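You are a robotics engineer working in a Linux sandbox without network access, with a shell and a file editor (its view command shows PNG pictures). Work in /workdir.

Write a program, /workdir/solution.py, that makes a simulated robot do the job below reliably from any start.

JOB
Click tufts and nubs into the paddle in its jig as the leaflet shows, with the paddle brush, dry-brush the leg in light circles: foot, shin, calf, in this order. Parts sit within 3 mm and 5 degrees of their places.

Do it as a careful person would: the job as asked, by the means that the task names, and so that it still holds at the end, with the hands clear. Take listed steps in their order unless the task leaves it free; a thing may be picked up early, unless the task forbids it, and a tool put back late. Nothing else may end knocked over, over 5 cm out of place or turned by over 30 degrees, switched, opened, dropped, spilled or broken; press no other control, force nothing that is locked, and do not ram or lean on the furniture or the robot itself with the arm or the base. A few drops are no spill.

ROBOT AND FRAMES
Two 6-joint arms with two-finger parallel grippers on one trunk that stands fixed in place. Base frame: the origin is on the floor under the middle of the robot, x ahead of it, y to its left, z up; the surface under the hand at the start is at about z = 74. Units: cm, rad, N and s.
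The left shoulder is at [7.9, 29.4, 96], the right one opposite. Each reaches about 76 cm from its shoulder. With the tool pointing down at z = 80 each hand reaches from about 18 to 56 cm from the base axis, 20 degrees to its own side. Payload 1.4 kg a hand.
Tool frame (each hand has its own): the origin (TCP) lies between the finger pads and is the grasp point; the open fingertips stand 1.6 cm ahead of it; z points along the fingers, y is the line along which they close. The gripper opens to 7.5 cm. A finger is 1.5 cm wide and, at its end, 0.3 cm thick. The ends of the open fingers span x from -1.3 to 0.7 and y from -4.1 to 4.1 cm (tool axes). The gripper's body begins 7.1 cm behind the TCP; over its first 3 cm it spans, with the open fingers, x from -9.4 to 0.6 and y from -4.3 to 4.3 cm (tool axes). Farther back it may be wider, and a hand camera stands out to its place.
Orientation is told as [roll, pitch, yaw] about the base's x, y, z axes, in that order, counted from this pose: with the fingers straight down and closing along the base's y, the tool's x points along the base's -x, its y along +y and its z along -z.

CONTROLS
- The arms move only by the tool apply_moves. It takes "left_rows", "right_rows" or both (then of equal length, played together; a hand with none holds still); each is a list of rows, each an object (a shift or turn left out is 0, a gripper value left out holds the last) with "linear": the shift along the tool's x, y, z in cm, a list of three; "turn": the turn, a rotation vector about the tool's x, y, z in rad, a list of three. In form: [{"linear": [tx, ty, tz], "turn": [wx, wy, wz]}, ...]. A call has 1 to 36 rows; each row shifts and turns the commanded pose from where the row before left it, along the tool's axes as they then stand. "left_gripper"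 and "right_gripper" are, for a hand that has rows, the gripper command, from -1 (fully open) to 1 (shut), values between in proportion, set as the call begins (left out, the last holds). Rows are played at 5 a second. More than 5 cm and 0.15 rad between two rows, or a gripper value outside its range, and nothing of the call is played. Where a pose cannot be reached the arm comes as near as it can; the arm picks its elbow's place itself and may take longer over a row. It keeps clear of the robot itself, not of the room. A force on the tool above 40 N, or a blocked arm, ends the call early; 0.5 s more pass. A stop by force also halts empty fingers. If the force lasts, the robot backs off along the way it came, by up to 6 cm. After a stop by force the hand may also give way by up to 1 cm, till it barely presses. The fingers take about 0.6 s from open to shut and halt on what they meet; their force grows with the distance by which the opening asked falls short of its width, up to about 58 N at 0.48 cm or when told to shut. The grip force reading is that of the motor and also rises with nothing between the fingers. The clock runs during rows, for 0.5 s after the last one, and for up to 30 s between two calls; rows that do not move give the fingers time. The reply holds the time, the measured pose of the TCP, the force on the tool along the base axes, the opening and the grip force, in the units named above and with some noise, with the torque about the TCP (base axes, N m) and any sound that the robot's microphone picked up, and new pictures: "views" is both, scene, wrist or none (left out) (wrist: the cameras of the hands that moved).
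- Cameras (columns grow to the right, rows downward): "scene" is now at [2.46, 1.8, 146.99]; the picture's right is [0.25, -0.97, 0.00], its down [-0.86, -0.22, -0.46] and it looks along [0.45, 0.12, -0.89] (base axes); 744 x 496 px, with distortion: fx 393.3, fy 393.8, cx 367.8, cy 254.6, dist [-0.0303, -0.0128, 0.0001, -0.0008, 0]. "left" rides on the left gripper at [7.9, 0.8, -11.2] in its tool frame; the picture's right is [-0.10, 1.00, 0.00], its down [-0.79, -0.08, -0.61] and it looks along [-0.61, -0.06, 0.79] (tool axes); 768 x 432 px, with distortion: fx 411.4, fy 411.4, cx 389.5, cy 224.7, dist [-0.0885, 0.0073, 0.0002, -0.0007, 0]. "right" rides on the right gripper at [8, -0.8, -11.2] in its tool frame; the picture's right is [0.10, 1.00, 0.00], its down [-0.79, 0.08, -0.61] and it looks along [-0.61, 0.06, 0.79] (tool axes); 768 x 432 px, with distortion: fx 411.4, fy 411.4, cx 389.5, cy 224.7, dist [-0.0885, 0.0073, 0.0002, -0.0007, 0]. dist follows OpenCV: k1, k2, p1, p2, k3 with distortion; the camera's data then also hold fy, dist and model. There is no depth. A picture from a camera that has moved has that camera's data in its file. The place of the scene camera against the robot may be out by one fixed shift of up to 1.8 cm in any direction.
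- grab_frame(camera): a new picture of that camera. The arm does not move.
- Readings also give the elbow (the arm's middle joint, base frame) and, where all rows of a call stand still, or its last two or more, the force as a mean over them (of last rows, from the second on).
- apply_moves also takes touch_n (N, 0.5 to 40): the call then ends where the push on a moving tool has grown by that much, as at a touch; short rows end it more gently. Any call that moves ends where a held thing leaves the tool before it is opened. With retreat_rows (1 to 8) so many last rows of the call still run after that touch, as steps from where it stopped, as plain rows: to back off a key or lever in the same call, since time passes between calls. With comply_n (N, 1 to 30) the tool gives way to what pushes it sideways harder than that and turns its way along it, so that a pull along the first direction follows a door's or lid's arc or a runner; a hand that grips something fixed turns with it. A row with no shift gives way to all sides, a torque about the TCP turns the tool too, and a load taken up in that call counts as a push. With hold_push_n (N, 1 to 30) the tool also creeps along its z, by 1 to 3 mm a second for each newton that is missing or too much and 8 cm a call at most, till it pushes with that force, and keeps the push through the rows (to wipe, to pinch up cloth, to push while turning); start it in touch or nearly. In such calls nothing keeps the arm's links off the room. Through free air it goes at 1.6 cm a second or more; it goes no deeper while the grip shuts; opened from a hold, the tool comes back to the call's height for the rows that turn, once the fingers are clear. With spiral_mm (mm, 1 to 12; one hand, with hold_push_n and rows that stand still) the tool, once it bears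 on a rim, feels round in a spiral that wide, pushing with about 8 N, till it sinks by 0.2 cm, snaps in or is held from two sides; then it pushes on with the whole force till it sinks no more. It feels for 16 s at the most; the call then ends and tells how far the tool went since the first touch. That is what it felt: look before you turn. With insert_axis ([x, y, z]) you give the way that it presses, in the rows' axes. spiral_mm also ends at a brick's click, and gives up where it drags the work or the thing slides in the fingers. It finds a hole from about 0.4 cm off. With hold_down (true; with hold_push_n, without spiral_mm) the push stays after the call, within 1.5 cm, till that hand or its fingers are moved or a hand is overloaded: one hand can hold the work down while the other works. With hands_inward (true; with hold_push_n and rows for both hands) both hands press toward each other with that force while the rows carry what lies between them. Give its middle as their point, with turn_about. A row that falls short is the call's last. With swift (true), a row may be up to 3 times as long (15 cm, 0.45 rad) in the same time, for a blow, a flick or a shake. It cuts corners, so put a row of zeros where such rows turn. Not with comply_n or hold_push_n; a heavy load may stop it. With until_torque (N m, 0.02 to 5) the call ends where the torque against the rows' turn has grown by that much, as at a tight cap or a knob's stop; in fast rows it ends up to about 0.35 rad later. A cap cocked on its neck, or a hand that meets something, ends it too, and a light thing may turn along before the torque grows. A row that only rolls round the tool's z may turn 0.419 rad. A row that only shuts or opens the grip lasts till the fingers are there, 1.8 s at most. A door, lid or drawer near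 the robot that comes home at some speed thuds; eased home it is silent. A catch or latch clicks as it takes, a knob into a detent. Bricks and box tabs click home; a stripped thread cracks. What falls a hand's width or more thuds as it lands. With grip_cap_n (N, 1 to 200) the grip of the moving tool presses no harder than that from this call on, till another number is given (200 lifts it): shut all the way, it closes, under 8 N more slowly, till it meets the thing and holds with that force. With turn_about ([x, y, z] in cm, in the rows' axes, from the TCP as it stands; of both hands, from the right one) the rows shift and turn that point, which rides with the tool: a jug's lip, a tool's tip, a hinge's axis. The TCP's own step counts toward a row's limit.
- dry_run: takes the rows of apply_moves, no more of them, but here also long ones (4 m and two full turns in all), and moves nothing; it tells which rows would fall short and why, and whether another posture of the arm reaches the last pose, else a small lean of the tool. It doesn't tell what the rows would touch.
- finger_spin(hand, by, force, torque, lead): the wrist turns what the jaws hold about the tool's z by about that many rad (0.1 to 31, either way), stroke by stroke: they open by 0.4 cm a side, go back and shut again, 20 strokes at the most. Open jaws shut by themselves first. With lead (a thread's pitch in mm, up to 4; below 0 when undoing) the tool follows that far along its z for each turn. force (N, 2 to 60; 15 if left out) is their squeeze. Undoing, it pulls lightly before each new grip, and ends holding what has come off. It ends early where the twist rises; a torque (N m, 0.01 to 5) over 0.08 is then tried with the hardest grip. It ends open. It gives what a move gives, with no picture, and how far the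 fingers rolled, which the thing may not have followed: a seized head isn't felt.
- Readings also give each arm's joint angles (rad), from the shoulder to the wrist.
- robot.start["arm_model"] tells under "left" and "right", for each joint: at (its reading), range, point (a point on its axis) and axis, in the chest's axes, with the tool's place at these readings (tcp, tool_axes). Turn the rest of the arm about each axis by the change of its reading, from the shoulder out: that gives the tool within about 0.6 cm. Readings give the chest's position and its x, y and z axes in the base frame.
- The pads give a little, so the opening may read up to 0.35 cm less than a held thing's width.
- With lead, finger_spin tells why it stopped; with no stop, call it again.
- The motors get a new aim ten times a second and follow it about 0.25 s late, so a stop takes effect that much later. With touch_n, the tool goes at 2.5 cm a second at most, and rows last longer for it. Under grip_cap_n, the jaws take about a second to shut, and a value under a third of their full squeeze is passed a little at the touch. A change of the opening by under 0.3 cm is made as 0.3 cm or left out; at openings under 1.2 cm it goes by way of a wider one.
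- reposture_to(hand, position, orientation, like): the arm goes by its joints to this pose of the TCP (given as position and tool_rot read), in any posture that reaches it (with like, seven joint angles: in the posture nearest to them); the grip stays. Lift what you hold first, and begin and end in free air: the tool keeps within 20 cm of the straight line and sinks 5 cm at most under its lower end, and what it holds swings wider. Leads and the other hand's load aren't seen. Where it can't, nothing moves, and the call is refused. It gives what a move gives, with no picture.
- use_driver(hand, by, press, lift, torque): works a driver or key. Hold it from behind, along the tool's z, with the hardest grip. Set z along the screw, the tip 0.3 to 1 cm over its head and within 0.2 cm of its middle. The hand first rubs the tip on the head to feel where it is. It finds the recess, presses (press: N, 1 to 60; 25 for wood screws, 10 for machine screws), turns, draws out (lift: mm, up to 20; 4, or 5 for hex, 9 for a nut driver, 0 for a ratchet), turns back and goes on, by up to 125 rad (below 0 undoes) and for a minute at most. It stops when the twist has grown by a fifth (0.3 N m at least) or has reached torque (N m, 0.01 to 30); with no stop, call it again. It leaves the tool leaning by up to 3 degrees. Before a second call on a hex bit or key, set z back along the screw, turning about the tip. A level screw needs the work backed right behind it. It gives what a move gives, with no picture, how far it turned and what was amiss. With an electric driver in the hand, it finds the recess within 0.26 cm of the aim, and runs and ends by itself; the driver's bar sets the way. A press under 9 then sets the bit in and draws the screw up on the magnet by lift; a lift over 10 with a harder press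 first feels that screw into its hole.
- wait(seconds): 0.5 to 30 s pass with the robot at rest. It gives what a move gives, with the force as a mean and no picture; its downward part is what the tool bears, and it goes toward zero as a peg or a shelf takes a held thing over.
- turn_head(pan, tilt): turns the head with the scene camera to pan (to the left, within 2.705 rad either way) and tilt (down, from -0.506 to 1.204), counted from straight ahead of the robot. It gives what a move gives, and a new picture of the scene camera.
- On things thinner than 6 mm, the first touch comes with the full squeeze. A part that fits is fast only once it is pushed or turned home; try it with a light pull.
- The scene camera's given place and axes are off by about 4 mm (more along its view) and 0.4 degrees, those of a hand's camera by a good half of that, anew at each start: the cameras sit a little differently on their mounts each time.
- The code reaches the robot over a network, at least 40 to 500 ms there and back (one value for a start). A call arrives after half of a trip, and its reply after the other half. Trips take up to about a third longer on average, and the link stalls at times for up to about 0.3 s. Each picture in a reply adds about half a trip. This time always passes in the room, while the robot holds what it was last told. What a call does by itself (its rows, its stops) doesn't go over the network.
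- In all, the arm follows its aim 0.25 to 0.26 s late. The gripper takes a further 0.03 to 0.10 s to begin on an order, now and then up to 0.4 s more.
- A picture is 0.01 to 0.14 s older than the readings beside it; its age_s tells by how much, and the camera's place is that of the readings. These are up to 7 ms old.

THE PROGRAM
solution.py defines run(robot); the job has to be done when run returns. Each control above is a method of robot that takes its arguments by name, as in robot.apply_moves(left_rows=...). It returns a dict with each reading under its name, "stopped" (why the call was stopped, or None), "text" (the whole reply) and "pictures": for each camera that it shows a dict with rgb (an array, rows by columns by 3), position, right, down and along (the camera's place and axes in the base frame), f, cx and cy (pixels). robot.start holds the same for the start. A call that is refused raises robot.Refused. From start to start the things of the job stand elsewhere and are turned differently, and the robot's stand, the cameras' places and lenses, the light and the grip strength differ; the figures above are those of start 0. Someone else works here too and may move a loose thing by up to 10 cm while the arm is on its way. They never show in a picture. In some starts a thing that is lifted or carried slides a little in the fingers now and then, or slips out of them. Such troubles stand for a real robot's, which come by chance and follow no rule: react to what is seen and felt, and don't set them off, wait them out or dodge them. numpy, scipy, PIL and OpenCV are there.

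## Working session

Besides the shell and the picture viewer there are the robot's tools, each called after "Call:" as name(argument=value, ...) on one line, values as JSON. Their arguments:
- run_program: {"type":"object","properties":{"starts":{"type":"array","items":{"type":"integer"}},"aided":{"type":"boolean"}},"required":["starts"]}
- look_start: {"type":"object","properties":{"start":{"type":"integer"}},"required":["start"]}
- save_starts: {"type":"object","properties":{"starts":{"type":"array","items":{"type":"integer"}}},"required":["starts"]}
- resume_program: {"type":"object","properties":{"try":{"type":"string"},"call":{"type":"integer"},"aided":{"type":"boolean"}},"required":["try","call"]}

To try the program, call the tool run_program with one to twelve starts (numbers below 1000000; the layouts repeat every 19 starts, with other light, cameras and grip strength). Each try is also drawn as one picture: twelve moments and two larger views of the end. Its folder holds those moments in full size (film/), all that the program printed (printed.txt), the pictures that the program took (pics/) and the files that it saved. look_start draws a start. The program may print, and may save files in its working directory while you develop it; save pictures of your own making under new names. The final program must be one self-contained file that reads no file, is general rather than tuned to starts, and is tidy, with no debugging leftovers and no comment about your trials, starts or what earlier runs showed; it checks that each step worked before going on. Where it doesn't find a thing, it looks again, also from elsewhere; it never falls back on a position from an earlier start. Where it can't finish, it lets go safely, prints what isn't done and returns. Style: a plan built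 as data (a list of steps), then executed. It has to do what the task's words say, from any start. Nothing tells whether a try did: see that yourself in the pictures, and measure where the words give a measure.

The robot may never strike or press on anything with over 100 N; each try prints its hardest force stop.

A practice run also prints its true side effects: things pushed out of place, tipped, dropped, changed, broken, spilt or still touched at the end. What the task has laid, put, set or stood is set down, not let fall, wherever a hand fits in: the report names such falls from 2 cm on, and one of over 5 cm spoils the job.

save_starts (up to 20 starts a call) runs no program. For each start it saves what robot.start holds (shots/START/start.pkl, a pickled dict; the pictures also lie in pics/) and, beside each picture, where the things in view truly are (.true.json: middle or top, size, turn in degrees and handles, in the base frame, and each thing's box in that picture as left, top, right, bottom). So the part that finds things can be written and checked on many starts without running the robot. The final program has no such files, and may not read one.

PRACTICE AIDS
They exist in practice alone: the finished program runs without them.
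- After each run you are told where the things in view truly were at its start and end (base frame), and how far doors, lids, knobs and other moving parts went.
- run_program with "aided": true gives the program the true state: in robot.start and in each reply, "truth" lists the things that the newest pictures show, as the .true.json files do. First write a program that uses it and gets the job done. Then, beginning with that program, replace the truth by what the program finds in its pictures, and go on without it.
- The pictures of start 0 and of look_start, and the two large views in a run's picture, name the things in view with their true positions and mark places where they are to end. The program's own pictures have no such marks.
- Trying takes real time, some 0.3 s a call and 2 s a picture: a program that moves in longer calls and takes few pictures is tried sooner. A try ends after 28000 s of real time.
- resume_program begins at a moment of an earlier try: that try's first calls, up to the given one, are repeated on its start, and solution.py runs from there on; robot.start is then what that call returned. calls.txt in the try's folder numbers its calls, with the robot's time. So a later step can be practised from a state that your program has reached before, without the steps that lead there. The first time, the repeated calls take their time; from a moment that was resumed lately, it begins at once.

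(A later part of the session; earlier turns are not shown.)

View /workdir/v/a.png

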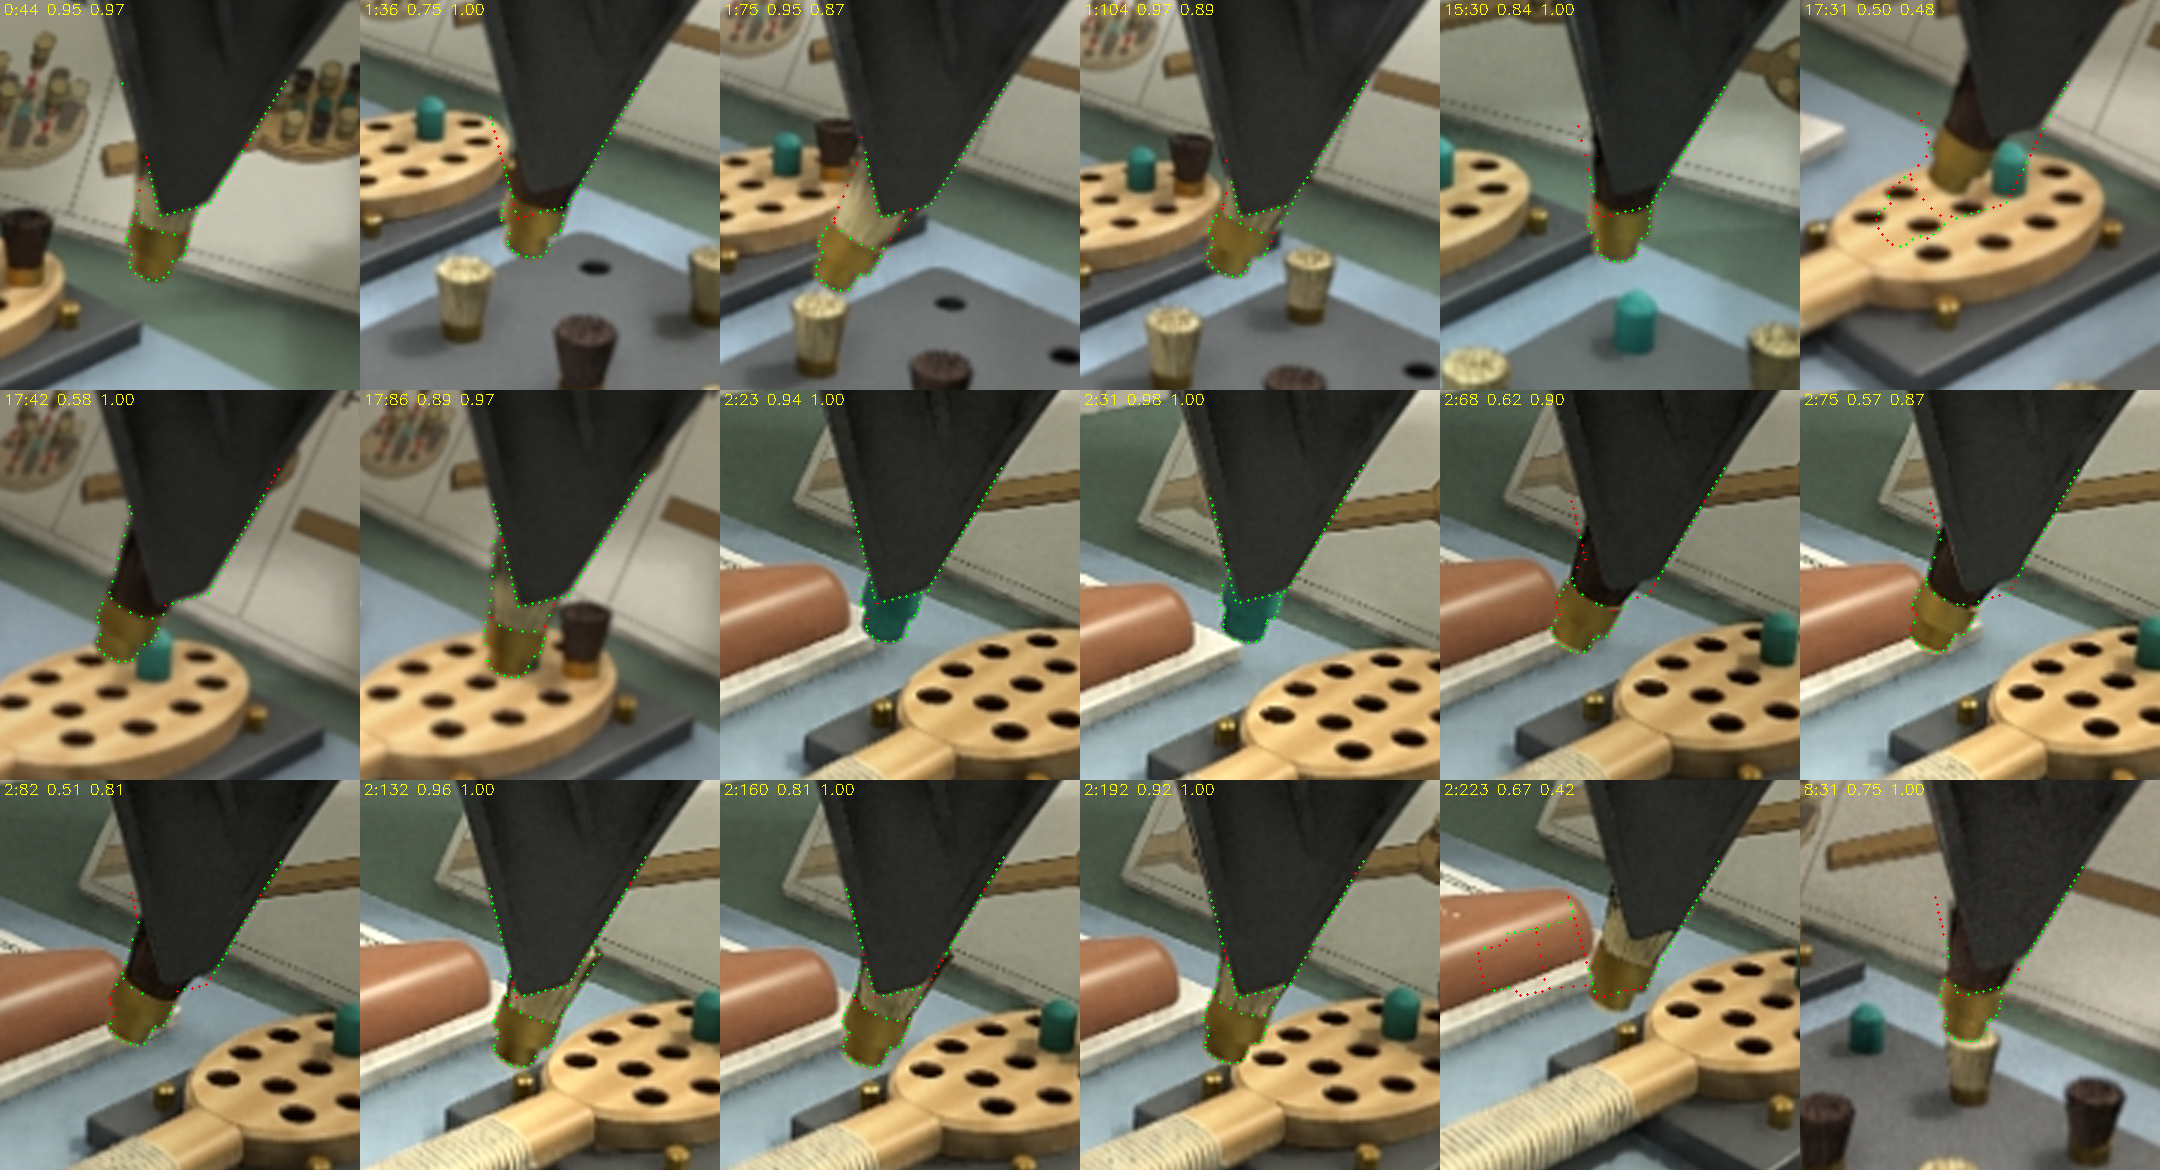

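```bash
cd /workdir; wc -l dev/p[0-9]_*.py; cat dev/p5_assembly.py
```

```text
  207 dev/p1_geometry.py
  152 dev/p2_vision.py
  235 dev/p3_arm.py
  243 dev/p4_bench.py
  295 dev/p5_assembly.py
  155 dev/p6_brush.py
  108 dev/p7_leg.py
  292 dev/p8_mishaps.py
   40 dev/p9_plan.py
 1727 total
# ---------------------------------------------------------------- clicking the parts in

CARRY_Z = 83.3    # a carried part's foot clears the fitted tufts at this height
TOUCH = 10        # a push that the joints' friction doesn't explain


def grip_on(kind, heading, tilt, depth=1.0, beyond=0.0):
    """The tool's pose in the frame of an upright part, with the fingertips so deep below its top
    and so far beyond its axis."""
    axes = tool_axes(heading, tilt)
    return pose(UP * (HEIGHT[kind] - depth) - axes @ (FINGERTIP + (beyond, 0, 0)), axes)


def least_tilt(arm, place, aside=0.0):
    """The hand leans outward the more, the farther it has to reach."""
    for tilt in np.arange(0.28, 0.8, 0.03):
        goal = pose(place) @ grip_on("pale", arm.bearing(place) + aside, tilt)
        if arm.reaches(raised(goal, 3)):
            return tilt
    return 9.0


def finger_room(points, parts):
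    """The least gap between some points of the fingers and some upright parts."""
    room = 9.0
    for part in parts:
        local = apply(inverse(part.frame), points)
        beside, above = norm(local[:, :2], axis=1) - WIDTH[part.kind] / 2, local[:, 2] - HEIGHT[part.kind]
        room = min(room, np.maximum(beside, above).min())
    return room


def seat(bench, hole):
    """The pose of a part that is home in a hole."""
    return bench.paddle.frame @ pose((*HOLES[hole], -PEG))


def choose_part(bench, kind, hole):
    """The part, arm and tilt for a hole, such that the hands need lean little for the whole kind."""
    parts = [p for p in bench.parts if p.kind == kind and p.holder is None]
    holes = [h for k, h in LEAFLET if k == kind and h not in bench.filled]
    at_parts, at_holes = (np.array([[least_tilt(arm, frame[:3, 3]) for arm in bench.arms] for frame in frames])
                          for frames in ([p.frame for p in parts], [seat(bench, h) for h in holes]))
    tilts = np.maximum(at_holes[:, None], at_parts)
    costs = tilts + [0.06 * (arm is not (bench.viewer or bench.left)) for arm in bench.arms]
    row = holes.index(hole)
    column = dict(zip(*linear_sum_assignment(costs.min(2) ** 6)))[row]
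    side = costs[row, column].argmin()
    if tilts[row, column, side] > 1:
        raise Failed("the part is out of reach")
    return parts[column], bench.arms[side], tilts[row, column, side]


def way_in(bench, arm, kind, hole, tilt):
    """The heading and the grip that leave the fingers most room between the fitted parts."""
    home = pose(seat(bench, hole)[:3, 3])
    near = [part for part in bench.filled.values() if norm(part.frame[:3, 3] - home[:3, 3]) < 3.5]
    fingers = hand_points(WIDTH[kind] + 0.2)
    fingers = fingers[fingers[:, 2] > -1.4]
    options = []
    for aside in np.arange(-1.25, 1.26, 0.125):
        heading = arm.bearing(home[:3, 3]) + aside
        if aside == 0 or arm.reaches(raised(home @ grip_on(kind, heading, tilt), 2)):
            for depth, beyond in product((1.0, 1.2) if kind == "nub" else (0.8, 1.0), (-0.35, -0.15, 0.1, 0.3)):
                room = finger_room(apply(home @ grip_on(kind, heading, tilt, depth, beyond), fingers), near)
                merit = min(3 * room, room + 0.4, 0.9) + 0.3 * depth - 0.15 * abs(aside) - 0.2 * abs(beyond - 0.1)
                options.append((merit, heading, (tilt, depth, beyond)))
    return max(options)[1:]


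def must_look(bench, arm):
    """Looks, if need be again from higher up and, where the hand is free, from farther back."""
    if not bench.look(arm):
        back = 5 * arm.frame[:3, 0] * (1, 1, 0) * (arm.frame[2, 3] > CARRY_Z + 1)
        arm.rise(2).shift(back).pause().play(views="wrist")
        if not bench.look(arm):
            raise Failed("the hand camera doesn't find the board")


def hover(bench, arm, place, heights, aside=0.0):
    """Looks at a place from some heights. The camera looks ahead, so the hand stays short of it."""
    park(bench, bench.other(arm))
    heading = arm.bearing(place) + aside
    for height in heights:
        spot = (*place[:2], PLATE_Z) + rot(UP * heading) @ (-height, 0, height)
        goal = pose(spot) @ grip_on("pale", heading, min(least_tilt(arm, spot, aside), 0.8))
        arm.to(goal, 0.8).pause().play(WIDE, views="wrist")
        must_look(bench, arm)


def survey(bench, side):
    """Looks at the rack from above, to learn how far an arm's readings are off."""
    hover(bench, getattr(bench, side), (0, -15 if side == "left" else -20), (11, 8))


def pick(bench, arm, part, goal, width, wander=0.06):
    """Grips a part with the tool at a goal and queues its lifting. Between the closing
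    fingers the part may wander by about so much."""
    above = raised(goal, CARRY_Z - part.frame[2, 3])
    if bench.viewer is not arm or part.astray:
        park(bench, bench.other(arm))
        arm.to(raised(above, 1), 0.8).pause().play(views="wrist")
        bench.look(arm)
    arm.to(above, 0.8).to(raised(goal, 2.3), 0.3).pause().play(width + 1.6, views="wrist")
    must_look(bench, arm)
    fit = bench.fit_part(part, level(2 * wander, 0), 6)
    if fit.support < 0.3:
        raise Failed("the part is not where it was")
    goal = pose(gap(part.frame, fit.frame)[:3]) @ goal
    part.put(fit.frame)
    for attempt in range(4):
        arm.nudge(goal, drop=1).play(views="wrist")
        must_look(bench, arm)
        if norm(arm.miss(goal) @ goal[:3, :3] * (1, 0.7, 0.8)) < 0.16 + 0.04 * attempt:
            break
        if arm.push > 1.5 * TOUCH:
            raise Failed("something is in the fingers' way")
    arm.pause(2).play(0, views="wrist")
    must_look(bench, arm)
    if abs(arm.opening + 0.2 - width) > 0.4:
        raise Failed("the fingers missed the part")
    resting = bench.fit_part(part, (np.array([wander, wander, 0.01]), wander / 2), 50 * wander)
    lifted = bench.fit_part(part, (np.array([0.02, 0.02, 0.3]), 0.02), 12)
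    part.put((lifted if lifted.support > resting.support + 0.15 else resting).frame, arm)
    arm.rise(1, 0.12).rise(CARRY_Z - part.frame[2, 3] - 0.5).pause()


def fit_held(bench, part):
    """Fits a held part to its own hand's picture, which tells nothing along the line of sight."""
    arm = part.holder
    lever = part.frame[:3, 3] - apply(arm.frame, FINGERTIP - (0, 0, 0.5))
    sight = part.frame[:3, 3] - arm.camera[:3, 3]
    across = arm.frame[:3, 1]
    upward = np.cross(sight, across) / norm(sight)
    axes = np.array([upward, across, np.cross(upward, across)]).T
    return bench.fit_part(part, (np.array([0.1, 0.05, 0.005]), np.array([0.02, 0.005, 0.02]), axes, lever), 9)


def still_held(bench, part):
    """Looks whether the part sits in the fingers as it did."""
    if part.holder.opening < EMPTY:
        raise Failed("the part slipped out")
    must_look(bench, part.holder)
    fit = fit_held(bench, part)
    steady = fit.support > 0.28 and norm(gap(part.frame, fit.frame)[:3]) < 0.15
    if steady and fit.support > (0.35 if part.kind == "nub" else 0.5):
        part.put(fit.frame, part.holder)
    return steady


def view_from_side(bench, part):
    """Holds a part before the other hand's camera, to see how it has slid or swung in the fingers."""
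    arm, other = part.holder, bench.other(part.holder)
    place = apply(arm.base, (arm.pivots[0] + other.pivots[0]) / 2 + (36, 0, -2))
    arm.to(pose(place, tool_axes(arm.bearing(place), 0.3)), 0.8).play()
    other.to(pose(place, tool_axes(other.bearing(place), 0.6)) @ pose((9, 0, -12))).pause().play(WIDE, views="wrist")
    bench.view, bench.viewer = bench.link.view(other.side), other
    tool = arm.frame
    fingers = far_first(finger_solids(arm.opening), apply(inverse(tool), other.camera[:3, 3]) * (0, 9, 0))
    for reach in (45, 6):
        hand = bench.fit(placed(fingers, tool), tool, (0.5, 0.02), reach, front=other.fingers, spacing=2.0)
        tool = hand.frame
    head, fits = pose(UP * (HEIGHT[part.kind] - 0.5)), []
    for swing in np.arange(-1.2, 1.3, 0.2):
        guess = tool @ moved(part.offset @ head, np.array([0, 0, 0, 0, swing, 0]))
        solids = far_first(placed(PART[part.kind], guess @ inverse(head)), other.camera[:3, 3])
        fits.append(bench.fit(solids, guess, (np.array([0.2, 0, 0.2]), np.array([0, 0.1, 0]), tool[:3, :3]), 9,
                              placed(fingers[:2], tool), placed(fingers[-2:], tool), spacing=1.5))
    best = max(fits, key=support)
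    park(bench, other)
    if min(hand.support, best.support) < 0.45:
        raise Failed("the part is not to be seen from the side")
    part.offset = inverse(tool) @ best.frame @ inverse(head)
    bench.view, bench.viewer = bench.link.view(arm.side), arm
    part.put(fit_held(bench, part).frame, arm)


def try_peg(bench, part, home):
    """Lines the peg up over its hole and lowers it, so that it would meet the rim only lightly.
    True if it has gone in."""
    arm, peg = part.holder, apply(part.offset, UP * PEG / 2)
    above = raised(home(), CARRY_Z - (home() @ part.offset)[2, 3])
    arm.to(above, 0.8).pause().to(raised(home(), 3.4), 0.25).pause().play(views="wrist")
    for attempt in range(7):
        if not still_held(bench, part) or arm.push > TOUCH:
            return False
        if attempt and norm(arm.miss(home(), peg)[:2]) < 0.065 + 0.015 * attempt:
            break
        arm.nudge(raised(home(), 1.2), peg, drop=1).play(views="wrist")
    free = arm.push
    for height, limit in ((0.3, 0.5), (-0.2, 0.3)):
        arm.nudge(raised(home(), height), peg, 0.07).play(views="wrist")
        must_look(bench, arm)
        if -arm.miss(home(), peg)[2] > limit and arm.push > free + 2:
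            return False
    return True


def lower_peg(bench, part, home):
    """Guides the held part's peg into a hole; home() is the tool's pose once it is in."""
    arm, axis = part.holder, part.offset[:3, 2]
    for _ in range(4):
        if try_peg(bench, part, home):
            return
        arm.rise(2, 0.15).rise(4)
        view_from_side(bench, part)
        if (angle_between(axis, part.offset[:3, 2]) > 0.2 or not arm.reaches(raised(home(), 2))
                or finger_room(apply(home(), hand_points(arm.opening)), bench.filled.values()) < 0.1):
            raise Failed("the part sits askew in the fingers")
    raise Failed("the peg doesn't find its hole")


def over_hole(bench, part, hole, heading):
    """The tool pose that holds the part upright in its seat."""
    axis = part.offset[:3, 2]
    axes = tool_axes(heading, np.arctan2(-axis[0], -axis[2]))
    axes = rot(np.cross(axes @ axis, UP)) @ axes
    return pose(seat(bench, hole)[:3, 3] - axes @ part.offset[:3, 3], axes)


def press_down(bench, arm, clicks):
    """Presses, harder and with a wiggle if need be, till so many parts have clicked; then eases off."""
    at_rest = arm.read
    for force, wiggle in ((14, 0), (5, 3), (4, 5)):
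        if bench.link.clicks < clicks:
            arm.press(-UP * np.clip(30 - arm.push, 0, force), 0.08)
            for way in np.array([(1, 0, 0), (-2, 0, 0), (1, 1, 0), (0, -2, 0), (0, 1, 0)])[:5 * wiggle]:
                arm.press(wiggle * way, 0.3)
            arm.pause().play()
    arm.queue(at_rest, 0.3).play()


def insert(bench, kind, hole):
    """Takes a part from the rack and presses it into its hole."""
    part, arm, tilt = choose_part(bench, kind, hole)
    heading, grip = way_in(bench, arm, kind, hole, tilt)
    place = part.frame[:3, 3]
    try:
        pick(bench, arm, part, pose(place) @ grip_on(kind, arm.bearing(place), *grip), WIDTH[kind])
        lower_peg(bench, part, lambda: over_hole(bench, part, hole, heading))
        press_down(bench, arm, len(bench.filled) + 1)
    except Failed:
        if bench.link.clicks <= len(bench.filled):
            part.astray = True
            raise
    note_fitted(bench, part, hole)
    arm.play(WIDTH[kind] + 0.3)
    arm.rise(1.5, 0.15).rise(4).play()


def note_fitted(bench, part, hole):
    part.put(seat(bench, hole), bench.paddle)
    bench.filled[hole] = part


def press_home(bench, hole):
    """Presses on top of a part that stands in its hole, with the corner of the shut fingers."""
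    part, corner = bench.filled[hole], FINGERTIP + (0.55, 0, 0)
    place = part.frame[:3, 3]
    arm = min(bench.arms, key=lambda a: least_tilt(a, place))
    axes = tool_axes(arm.bearing(place), least_tilt(arm, place))

    def goal(height):
        return pose(apply(part.frame, UP * (HEIGHT[part.kind] + height)) - axes @ corner, axes)

    hover(bench, arm, place, [6])
    if bench.fit_part(part, (0.1, 0.02), 3).support < 0.4:
        del bench.filled[hole]
        part.lose()
        raise Failed(f"no part stands in the {hole} hole")
    arm.to(goal(2), 0.4).pause().play(0, views="wrist")
    for height in (0.8, 0.5, -0.3):
        must_look(bench, arm)
        arm.nudge(goal(height), corner, 0.1).play(views="wrist")
    press_down(bench, arm, bench.link.clicks + 1)
    arm.rise(4).play()


def click_in(bench, kind, hole):
    """Clicks a part into a hole, and any that has come out of an earlier one."""
    if not bench.in_jig:
        put_back(bench)
    for kind, hole in LEAFLET[:LEAFLET.index((kind, hole)) + 1]:
        for part in [p for p in bench.parts if p.astray and hole not in bench.filled]:
            stand_up(bench, part)
            if part.kind == kind and norm(gap(part.frame, seat(bench, hole))[:3]) < 0.5:
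                note_fitted(bench, part, hole)
        if hole not in bench.filled:
            insert(bench, kind, hole)
    newest_first = list(bench.filled)[::-1]
    for hole in newest_first[:1] + newest_first:
        if bench.link.clicks < len(bench.filled):
            press_home(bench, hole)
    if bench.link.clicks < len(bench.filled):
        raise Failed("a part doesn't click home")
```

```bash
cd /workdir; cat dev/p3_arm.py
```

```text
# ---------------------------------------------------------------- the arms

JOINTS = [0, 1, 3, 4, 5, 6]           # the third reading belongs to no joint
FINGERTIP = np.array([0, 0, 1.55])
WIDE, EMPTY = 7.5, 0.6                # the widest opening, and one that holds nothing
PLAY = 0.0036                         # of the shoulder's swivel, to either side
GIVE = 0.01 / np.array([270, 270, 270, 28, 20, 20])  # how far each joint gives, rad per N cm


class Link:
    """The robot's controls and its newest readings."""

    def __init__(self, robot):
        self.robot, self.reply = robot, robot.start
        self.clicks = 0                 # parts heard to snap in, less those heard to pop out

    def __call__(self, control, **arguments):
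        try:
            self.reply = {**self.reply, **getattr(self.robot, control)(**arguments)}
        except self.robot.Refused as refusal:
            raise Failed(f"{control} was refused: {refusal}") from None
        self.clicks += self.reply["text"].count("snap") - self.reply["text"].count("pop")
        return self.reply

    def view(self, camera):
        if camera not in self.reply["pictures"]:
            self("grab_frame", camera=camera)
        return View(self.reply["pictures"][camera])


class Arm:
    """One arm. Goals are true poses in the board's frame; moves are queued, then played."""

    def __init__(self, link, side):
        self.link, self.side = link, side
        model, chest = link.reply["arm_model"][side], np.array(link.reply["chest position"], float)
        self.zero, self.limits, pivots, axes = (np.array(model[key], float)[JOINTS]
                                                for key in ("at", "range", "point", "axis"))
        self.pivots, self.axes = pivots + chest, axes / norm(axes, axis=1, keepdims=True)
        self.zero_tool = pose(model["tcp"] + chest, Rotation.from_matrix(np.array(model["tool_axes"]).T).as_matrix())
        self.base = pose()              # the robot's base, seen from the board
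        self.offsets = np.zeros(6)      # what the true joint angles have beyond their readings
        self.doubt = np.diag(np.r_[0.02, 0.012, 0.012, 0.07, 0.07, 0.07, 1.5, 1.5, 1.0] ** 2)
        self.slack = np.zeros(6)        # what the last picture showed beyond base and offsets
        self.joints = self.aim = self.solve(self.read, self.zero)[0]    # as read and as commanded
        self.trail = 0.0                # how far the swivel stays behind its command
        self.command, self.rows = self.read, []
        self.eye = inverse(self.read) @ link.view(side).frame
        self.seen_from = None           # where the tool was when it last saw the board

    # ---- readings

    def reading(self, name):
        return np.array(self.link.reply[f"{self.side}_{name}"], float)

    @property
    def read(self):
        axes = Rotation.from_euler("xyz", self.reading("tool_rot")).as_matrix() @ TOOL_DOWN
        return pose(self.reading("position"), axes)

    @property
    def opening(self):
        return float(self.reading("opening"))

    @property
    def push(self):
        """The upward force on the tool, with the joints' friction in it."""
        return self.reading("ft_force")[2]

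    @property
    def frame(self):
        return self.bent((0, 0, 0))

    def bent(self, wrist):
        """The tool's pose if the wrist's joints are off by so much more."""
        return moved(self.base @ self.forward(self.joints + self.offsets + (0, 0, 0, *wrist))[0], self.slack)

    @property
    def camera(self):
        return self.frame @ self.eye

    @property
    def fingers(self):
        return placed(finger_solids(self.opening), self.frame)

    def bearing(self, place):
        """The heading from the shoulder to a place."""
        return heading_of(np.asarray(place)[:2] - apply(self.base, self.pivots[0])[:2])

    # ---- kinematics

    def forward(self, joints):
        """The tool's pose and Jacobian in the base frame."""
        chain, pivots, axes = pose(), [], []
        for pivot, axis, angle in zip(self.pivots, self.axes, joints - self.zero):
            pivots.append(apply(chain, pivot))
            axes.append(chain[:3, :3] @ axis)
            turn = chain[:3, :3] @ rot(axis * angle)
            chain = pose(pivots[-1] - turn @ pivot, turn)
        tool = chain @ self.zero_tool
        return tool, np.hstack([np.cross(axes, tool[:3, 3] - pivots), axes]).T

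    def solve(self, tool, joints, offsets=0.0, margin=0.0):
        """The joint readings that come nearest to a pose in the base frame, and what they lack
        to it. They keep a margin from their limits, and more from a straight elbow."""
        weights = np.array([1, 1, 1, 8, 8, 8])
        low, high = self.limits[:, 0] + margin, self.limits[:, 1] - margin
        low[2] += margin and margin + 0.38
        for _ in range(30):
            reached, jacobian = self.forward(joints + offsets)
            miss, jacobian = gap(reached, tool) * weights, jacobian * weights[:, None]
            for _ in range(2):
                step = np.linalg.solve(jacobian.T @ jacobian + 0.3 * np.eye(6), jacobian.T @ miss)
                jacobian = jacobian * np.where(step > 0, joints < high, joints > low)
            if norm(step) < 1e-4:
                break
            joints = np.clip(joints + step * min(1, 0.3 / np.abs(step).max()), low, high)
        return joints, miss / weights

    def seed(self, tool):
        """The joint angles from which to solve for a pose in the base frame."""
        if norm(gap(self.command, tool)[3:]) < 1:
            return self.aim
        return np.r_[self.axes[0, 2] * heading_of(tool[:3, 3] - self.pivots[0]), self.zero[1:5], 0]

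    def joints_for(self, goal, margin=0.04):
        tool = inverse(self.base) @ moved(goal, -self.slack)
        return self.solve(tool, self.seed(tool), self.offsets, margin)

    def reaches(self, goal):
        """Whether the joints have room to spare there, as they are read and as they truly stand,
        and the arm keeps clear of the trunk."""
        joints, lack = self.joints_for(goal, 0.16)
        truly = pose(self.forward(joints)[0][:3, 3], self.base[:3, :3].T @ goal[:3, :3])
        ahead, aside, _ = apply(truly, (0, 0, -24))
        return (norm(lack) < 0.01 and np.hypot(ahead, max(0, abs(aside) - 8)) > 19 and joints[0] < 1.22
                and norm(self.solve(truly, joints, margin=0.08)[1]) < 0.01)

    def correct(self, seen):
        """Kalman update of the joint offsets and of the base's place from a seen tool pose."""
        change, base = np.zeros(9), self.base
        for _ in range(3):
            tool, jacobian = self.forward(self.joints + self.offsets + change[:6])
            slopes = np.hstack([np.kron(np.eye(2), base[:3, :3]) @ jacobian, np.eye(6, 3)])
            noise = np.diag(np.repeat([0.15, 0.008], 3) ** 2)
            gain = self.doubt @ slopes.T @ np.linalg.inv(slopes @ self.doubt @ slopes.T + noise)
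            change = gain @ (gap(pose(change[6:]) @ base @ tool, seen) + slopes @ change)
        self.offsets, self.base = self.offsets + change[:6], pose(change[6:]) @ base
        self.doubt += np.diag(np.repeat([0.001, 0.006, 0.01], 3) ** 2) - gain @ slopes @ self.doubt
        self.slack = gap(self.base @ self.forward(self.joints + self.offsets)[0], seen)
        self.seen_from = seen[:3, 3]

    # ---- moves

    def queue(self, end, pace=1.0):
        """Rows to a commanded pose, as straight as the arm can go; pace is the share of full speed."""
        start, change = self.command, gap(self.command, end)
        halfway = self.forward((self.aim + self.solve(end, self.seed(end))[0]) / 2)[0]
        if gap(start, halfway)[3:] @ change[3:] < -1:     # the wrist can't roll the short way round
            change[3:] *= 1 - 2 * np.pi / norm(change[3:])
        count = max(1, int(np.ceil(max(norm(change[:3]) / 4.5, norm(change[3:]) / 0.135) / pace)))
        for share in np.arange(1, count + 1) / count:
            self.step_to(self.solve(moved(start, change * share), self.aim, margin=0.03)[0])
        return self

    def step_to(self, joints):
        swivel, self.aim = joints[0] - self.aim[0], joints
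        self.trail = np.clip(self.trail + swivel, -PLAY, PLAY)
        if abs(swivel) > 0.015:                           # the arm coasts on through the play
            self.trail *= -0.6
        size = 9
        while size > 1:
            step = gap(pose(), inverse(self.command) @ self.forward(joints)[0])
            size = max(1, norm(step[:3]) / 4.95, norm(step[3:]) / 0.149)
            self.command = self.command @ moved(pose(), step / size)
            self.rows.append({"linear": (step[:3] / size).tolist(), "turn": (step[3:] / size).tolist()})

    def pause(self, rows=1):
        self.rows += [{"linear": [0, 0, 0]}] * rows
        return self

    def to(self, goal, pace=1.0):
        joints, lack = self.joints_for(goal)
        if norm(lack[:3]) > 1:
            raise Failed(f"the place is out of the {self.side} arm's reach")
        return self.queue(self.forward(joints)[0], pace)

    def shift(self, way, pace=0.4):
        return self.queue(pose(way @ self.base[:3, :3]) @ self.command, pace)

    def rise(self, height, pace=0.4):
        return self.shift(UP * height, pace)

    def strain(self, force, point=(0, 0, 0)):
        """How far the joints give when a point of the tool exerts a force."""
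        tool, jacobian = self.forward(self.joints + self.offsets)
        force = force @ self.base[:3, :3]
        return GIVE * (np.r_[force, np.cross(tool[:3, :3] @ point, force)] @ jacobian)

    def press(self, force, pace=0.15):
        """Adds a force to what the tool exerts on something that stays where it is."""
        return self.queue(self.forward(self.aim + self.strain(force))[0], pace)

    def nudge(self, goal, point=FINGERTIP, pace=0.15, drop=0.0):
        """Changes the command by what a point of the tool lacks to its place at the goal; small
        turns only unsettle the arm. A last straight drop leaves the joints' friction as it was."""
        way, turn = self.miss(goal, point) @ self.base[:3, :3], gap(self.frame, goal)[3:] @ self.base[:3, :3]
        axes = rot(turn * (norm(turn) > 0.04)) @ self.command[:3, :3]
        joints = self.solve(pose(apply(self.command, point) + way - axes @ point, axes), self.aim, margin=0.03)[0]
        swivel = joints[0] - self.aim[0]
        joints[0] += (PLAY * np.sign(swivel) - self.trail) * min(1, 2 * abs(swivel) / PLAY)
        end = self.forward(joints)[0]
        if drop:
            self.queue(raised(end, drop), pace).pause()
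        return self.queue(end, pace).pause()

    def play(self, opening=None, **options):
        """Plays the queued rows and sets the opening as they begin."""
        rows, self.rows = self.rows or self.pause().rows, []
        if opening is not None:
            options[self.side + "_gripper"] = float(np.clip(1 - 2 * opening / WIDE, -1, 1))
        for first in range(0, len(rows), 36):
            reply = self.link("apply_moves", **{self.side + "_rows": rows[first:first + 36]}, **options)
            self.joints = self.solve(self.read, self.reading("joint angles")[JOINTS])[0]
            if reply["stopped"] or "out of reach" in reply["text"]:
                self.command, self.aim = self.read, self.joints
                break
        if reply["stopped"]:
            raise Failed(reply["stopped"].split(";")[0])

    def miss(self, goal, point=FINGERTIP):
        """From where a point of the tool is to where it would be at the goal."""
        return apply(goal, point) - apply(self.frame, point)
```

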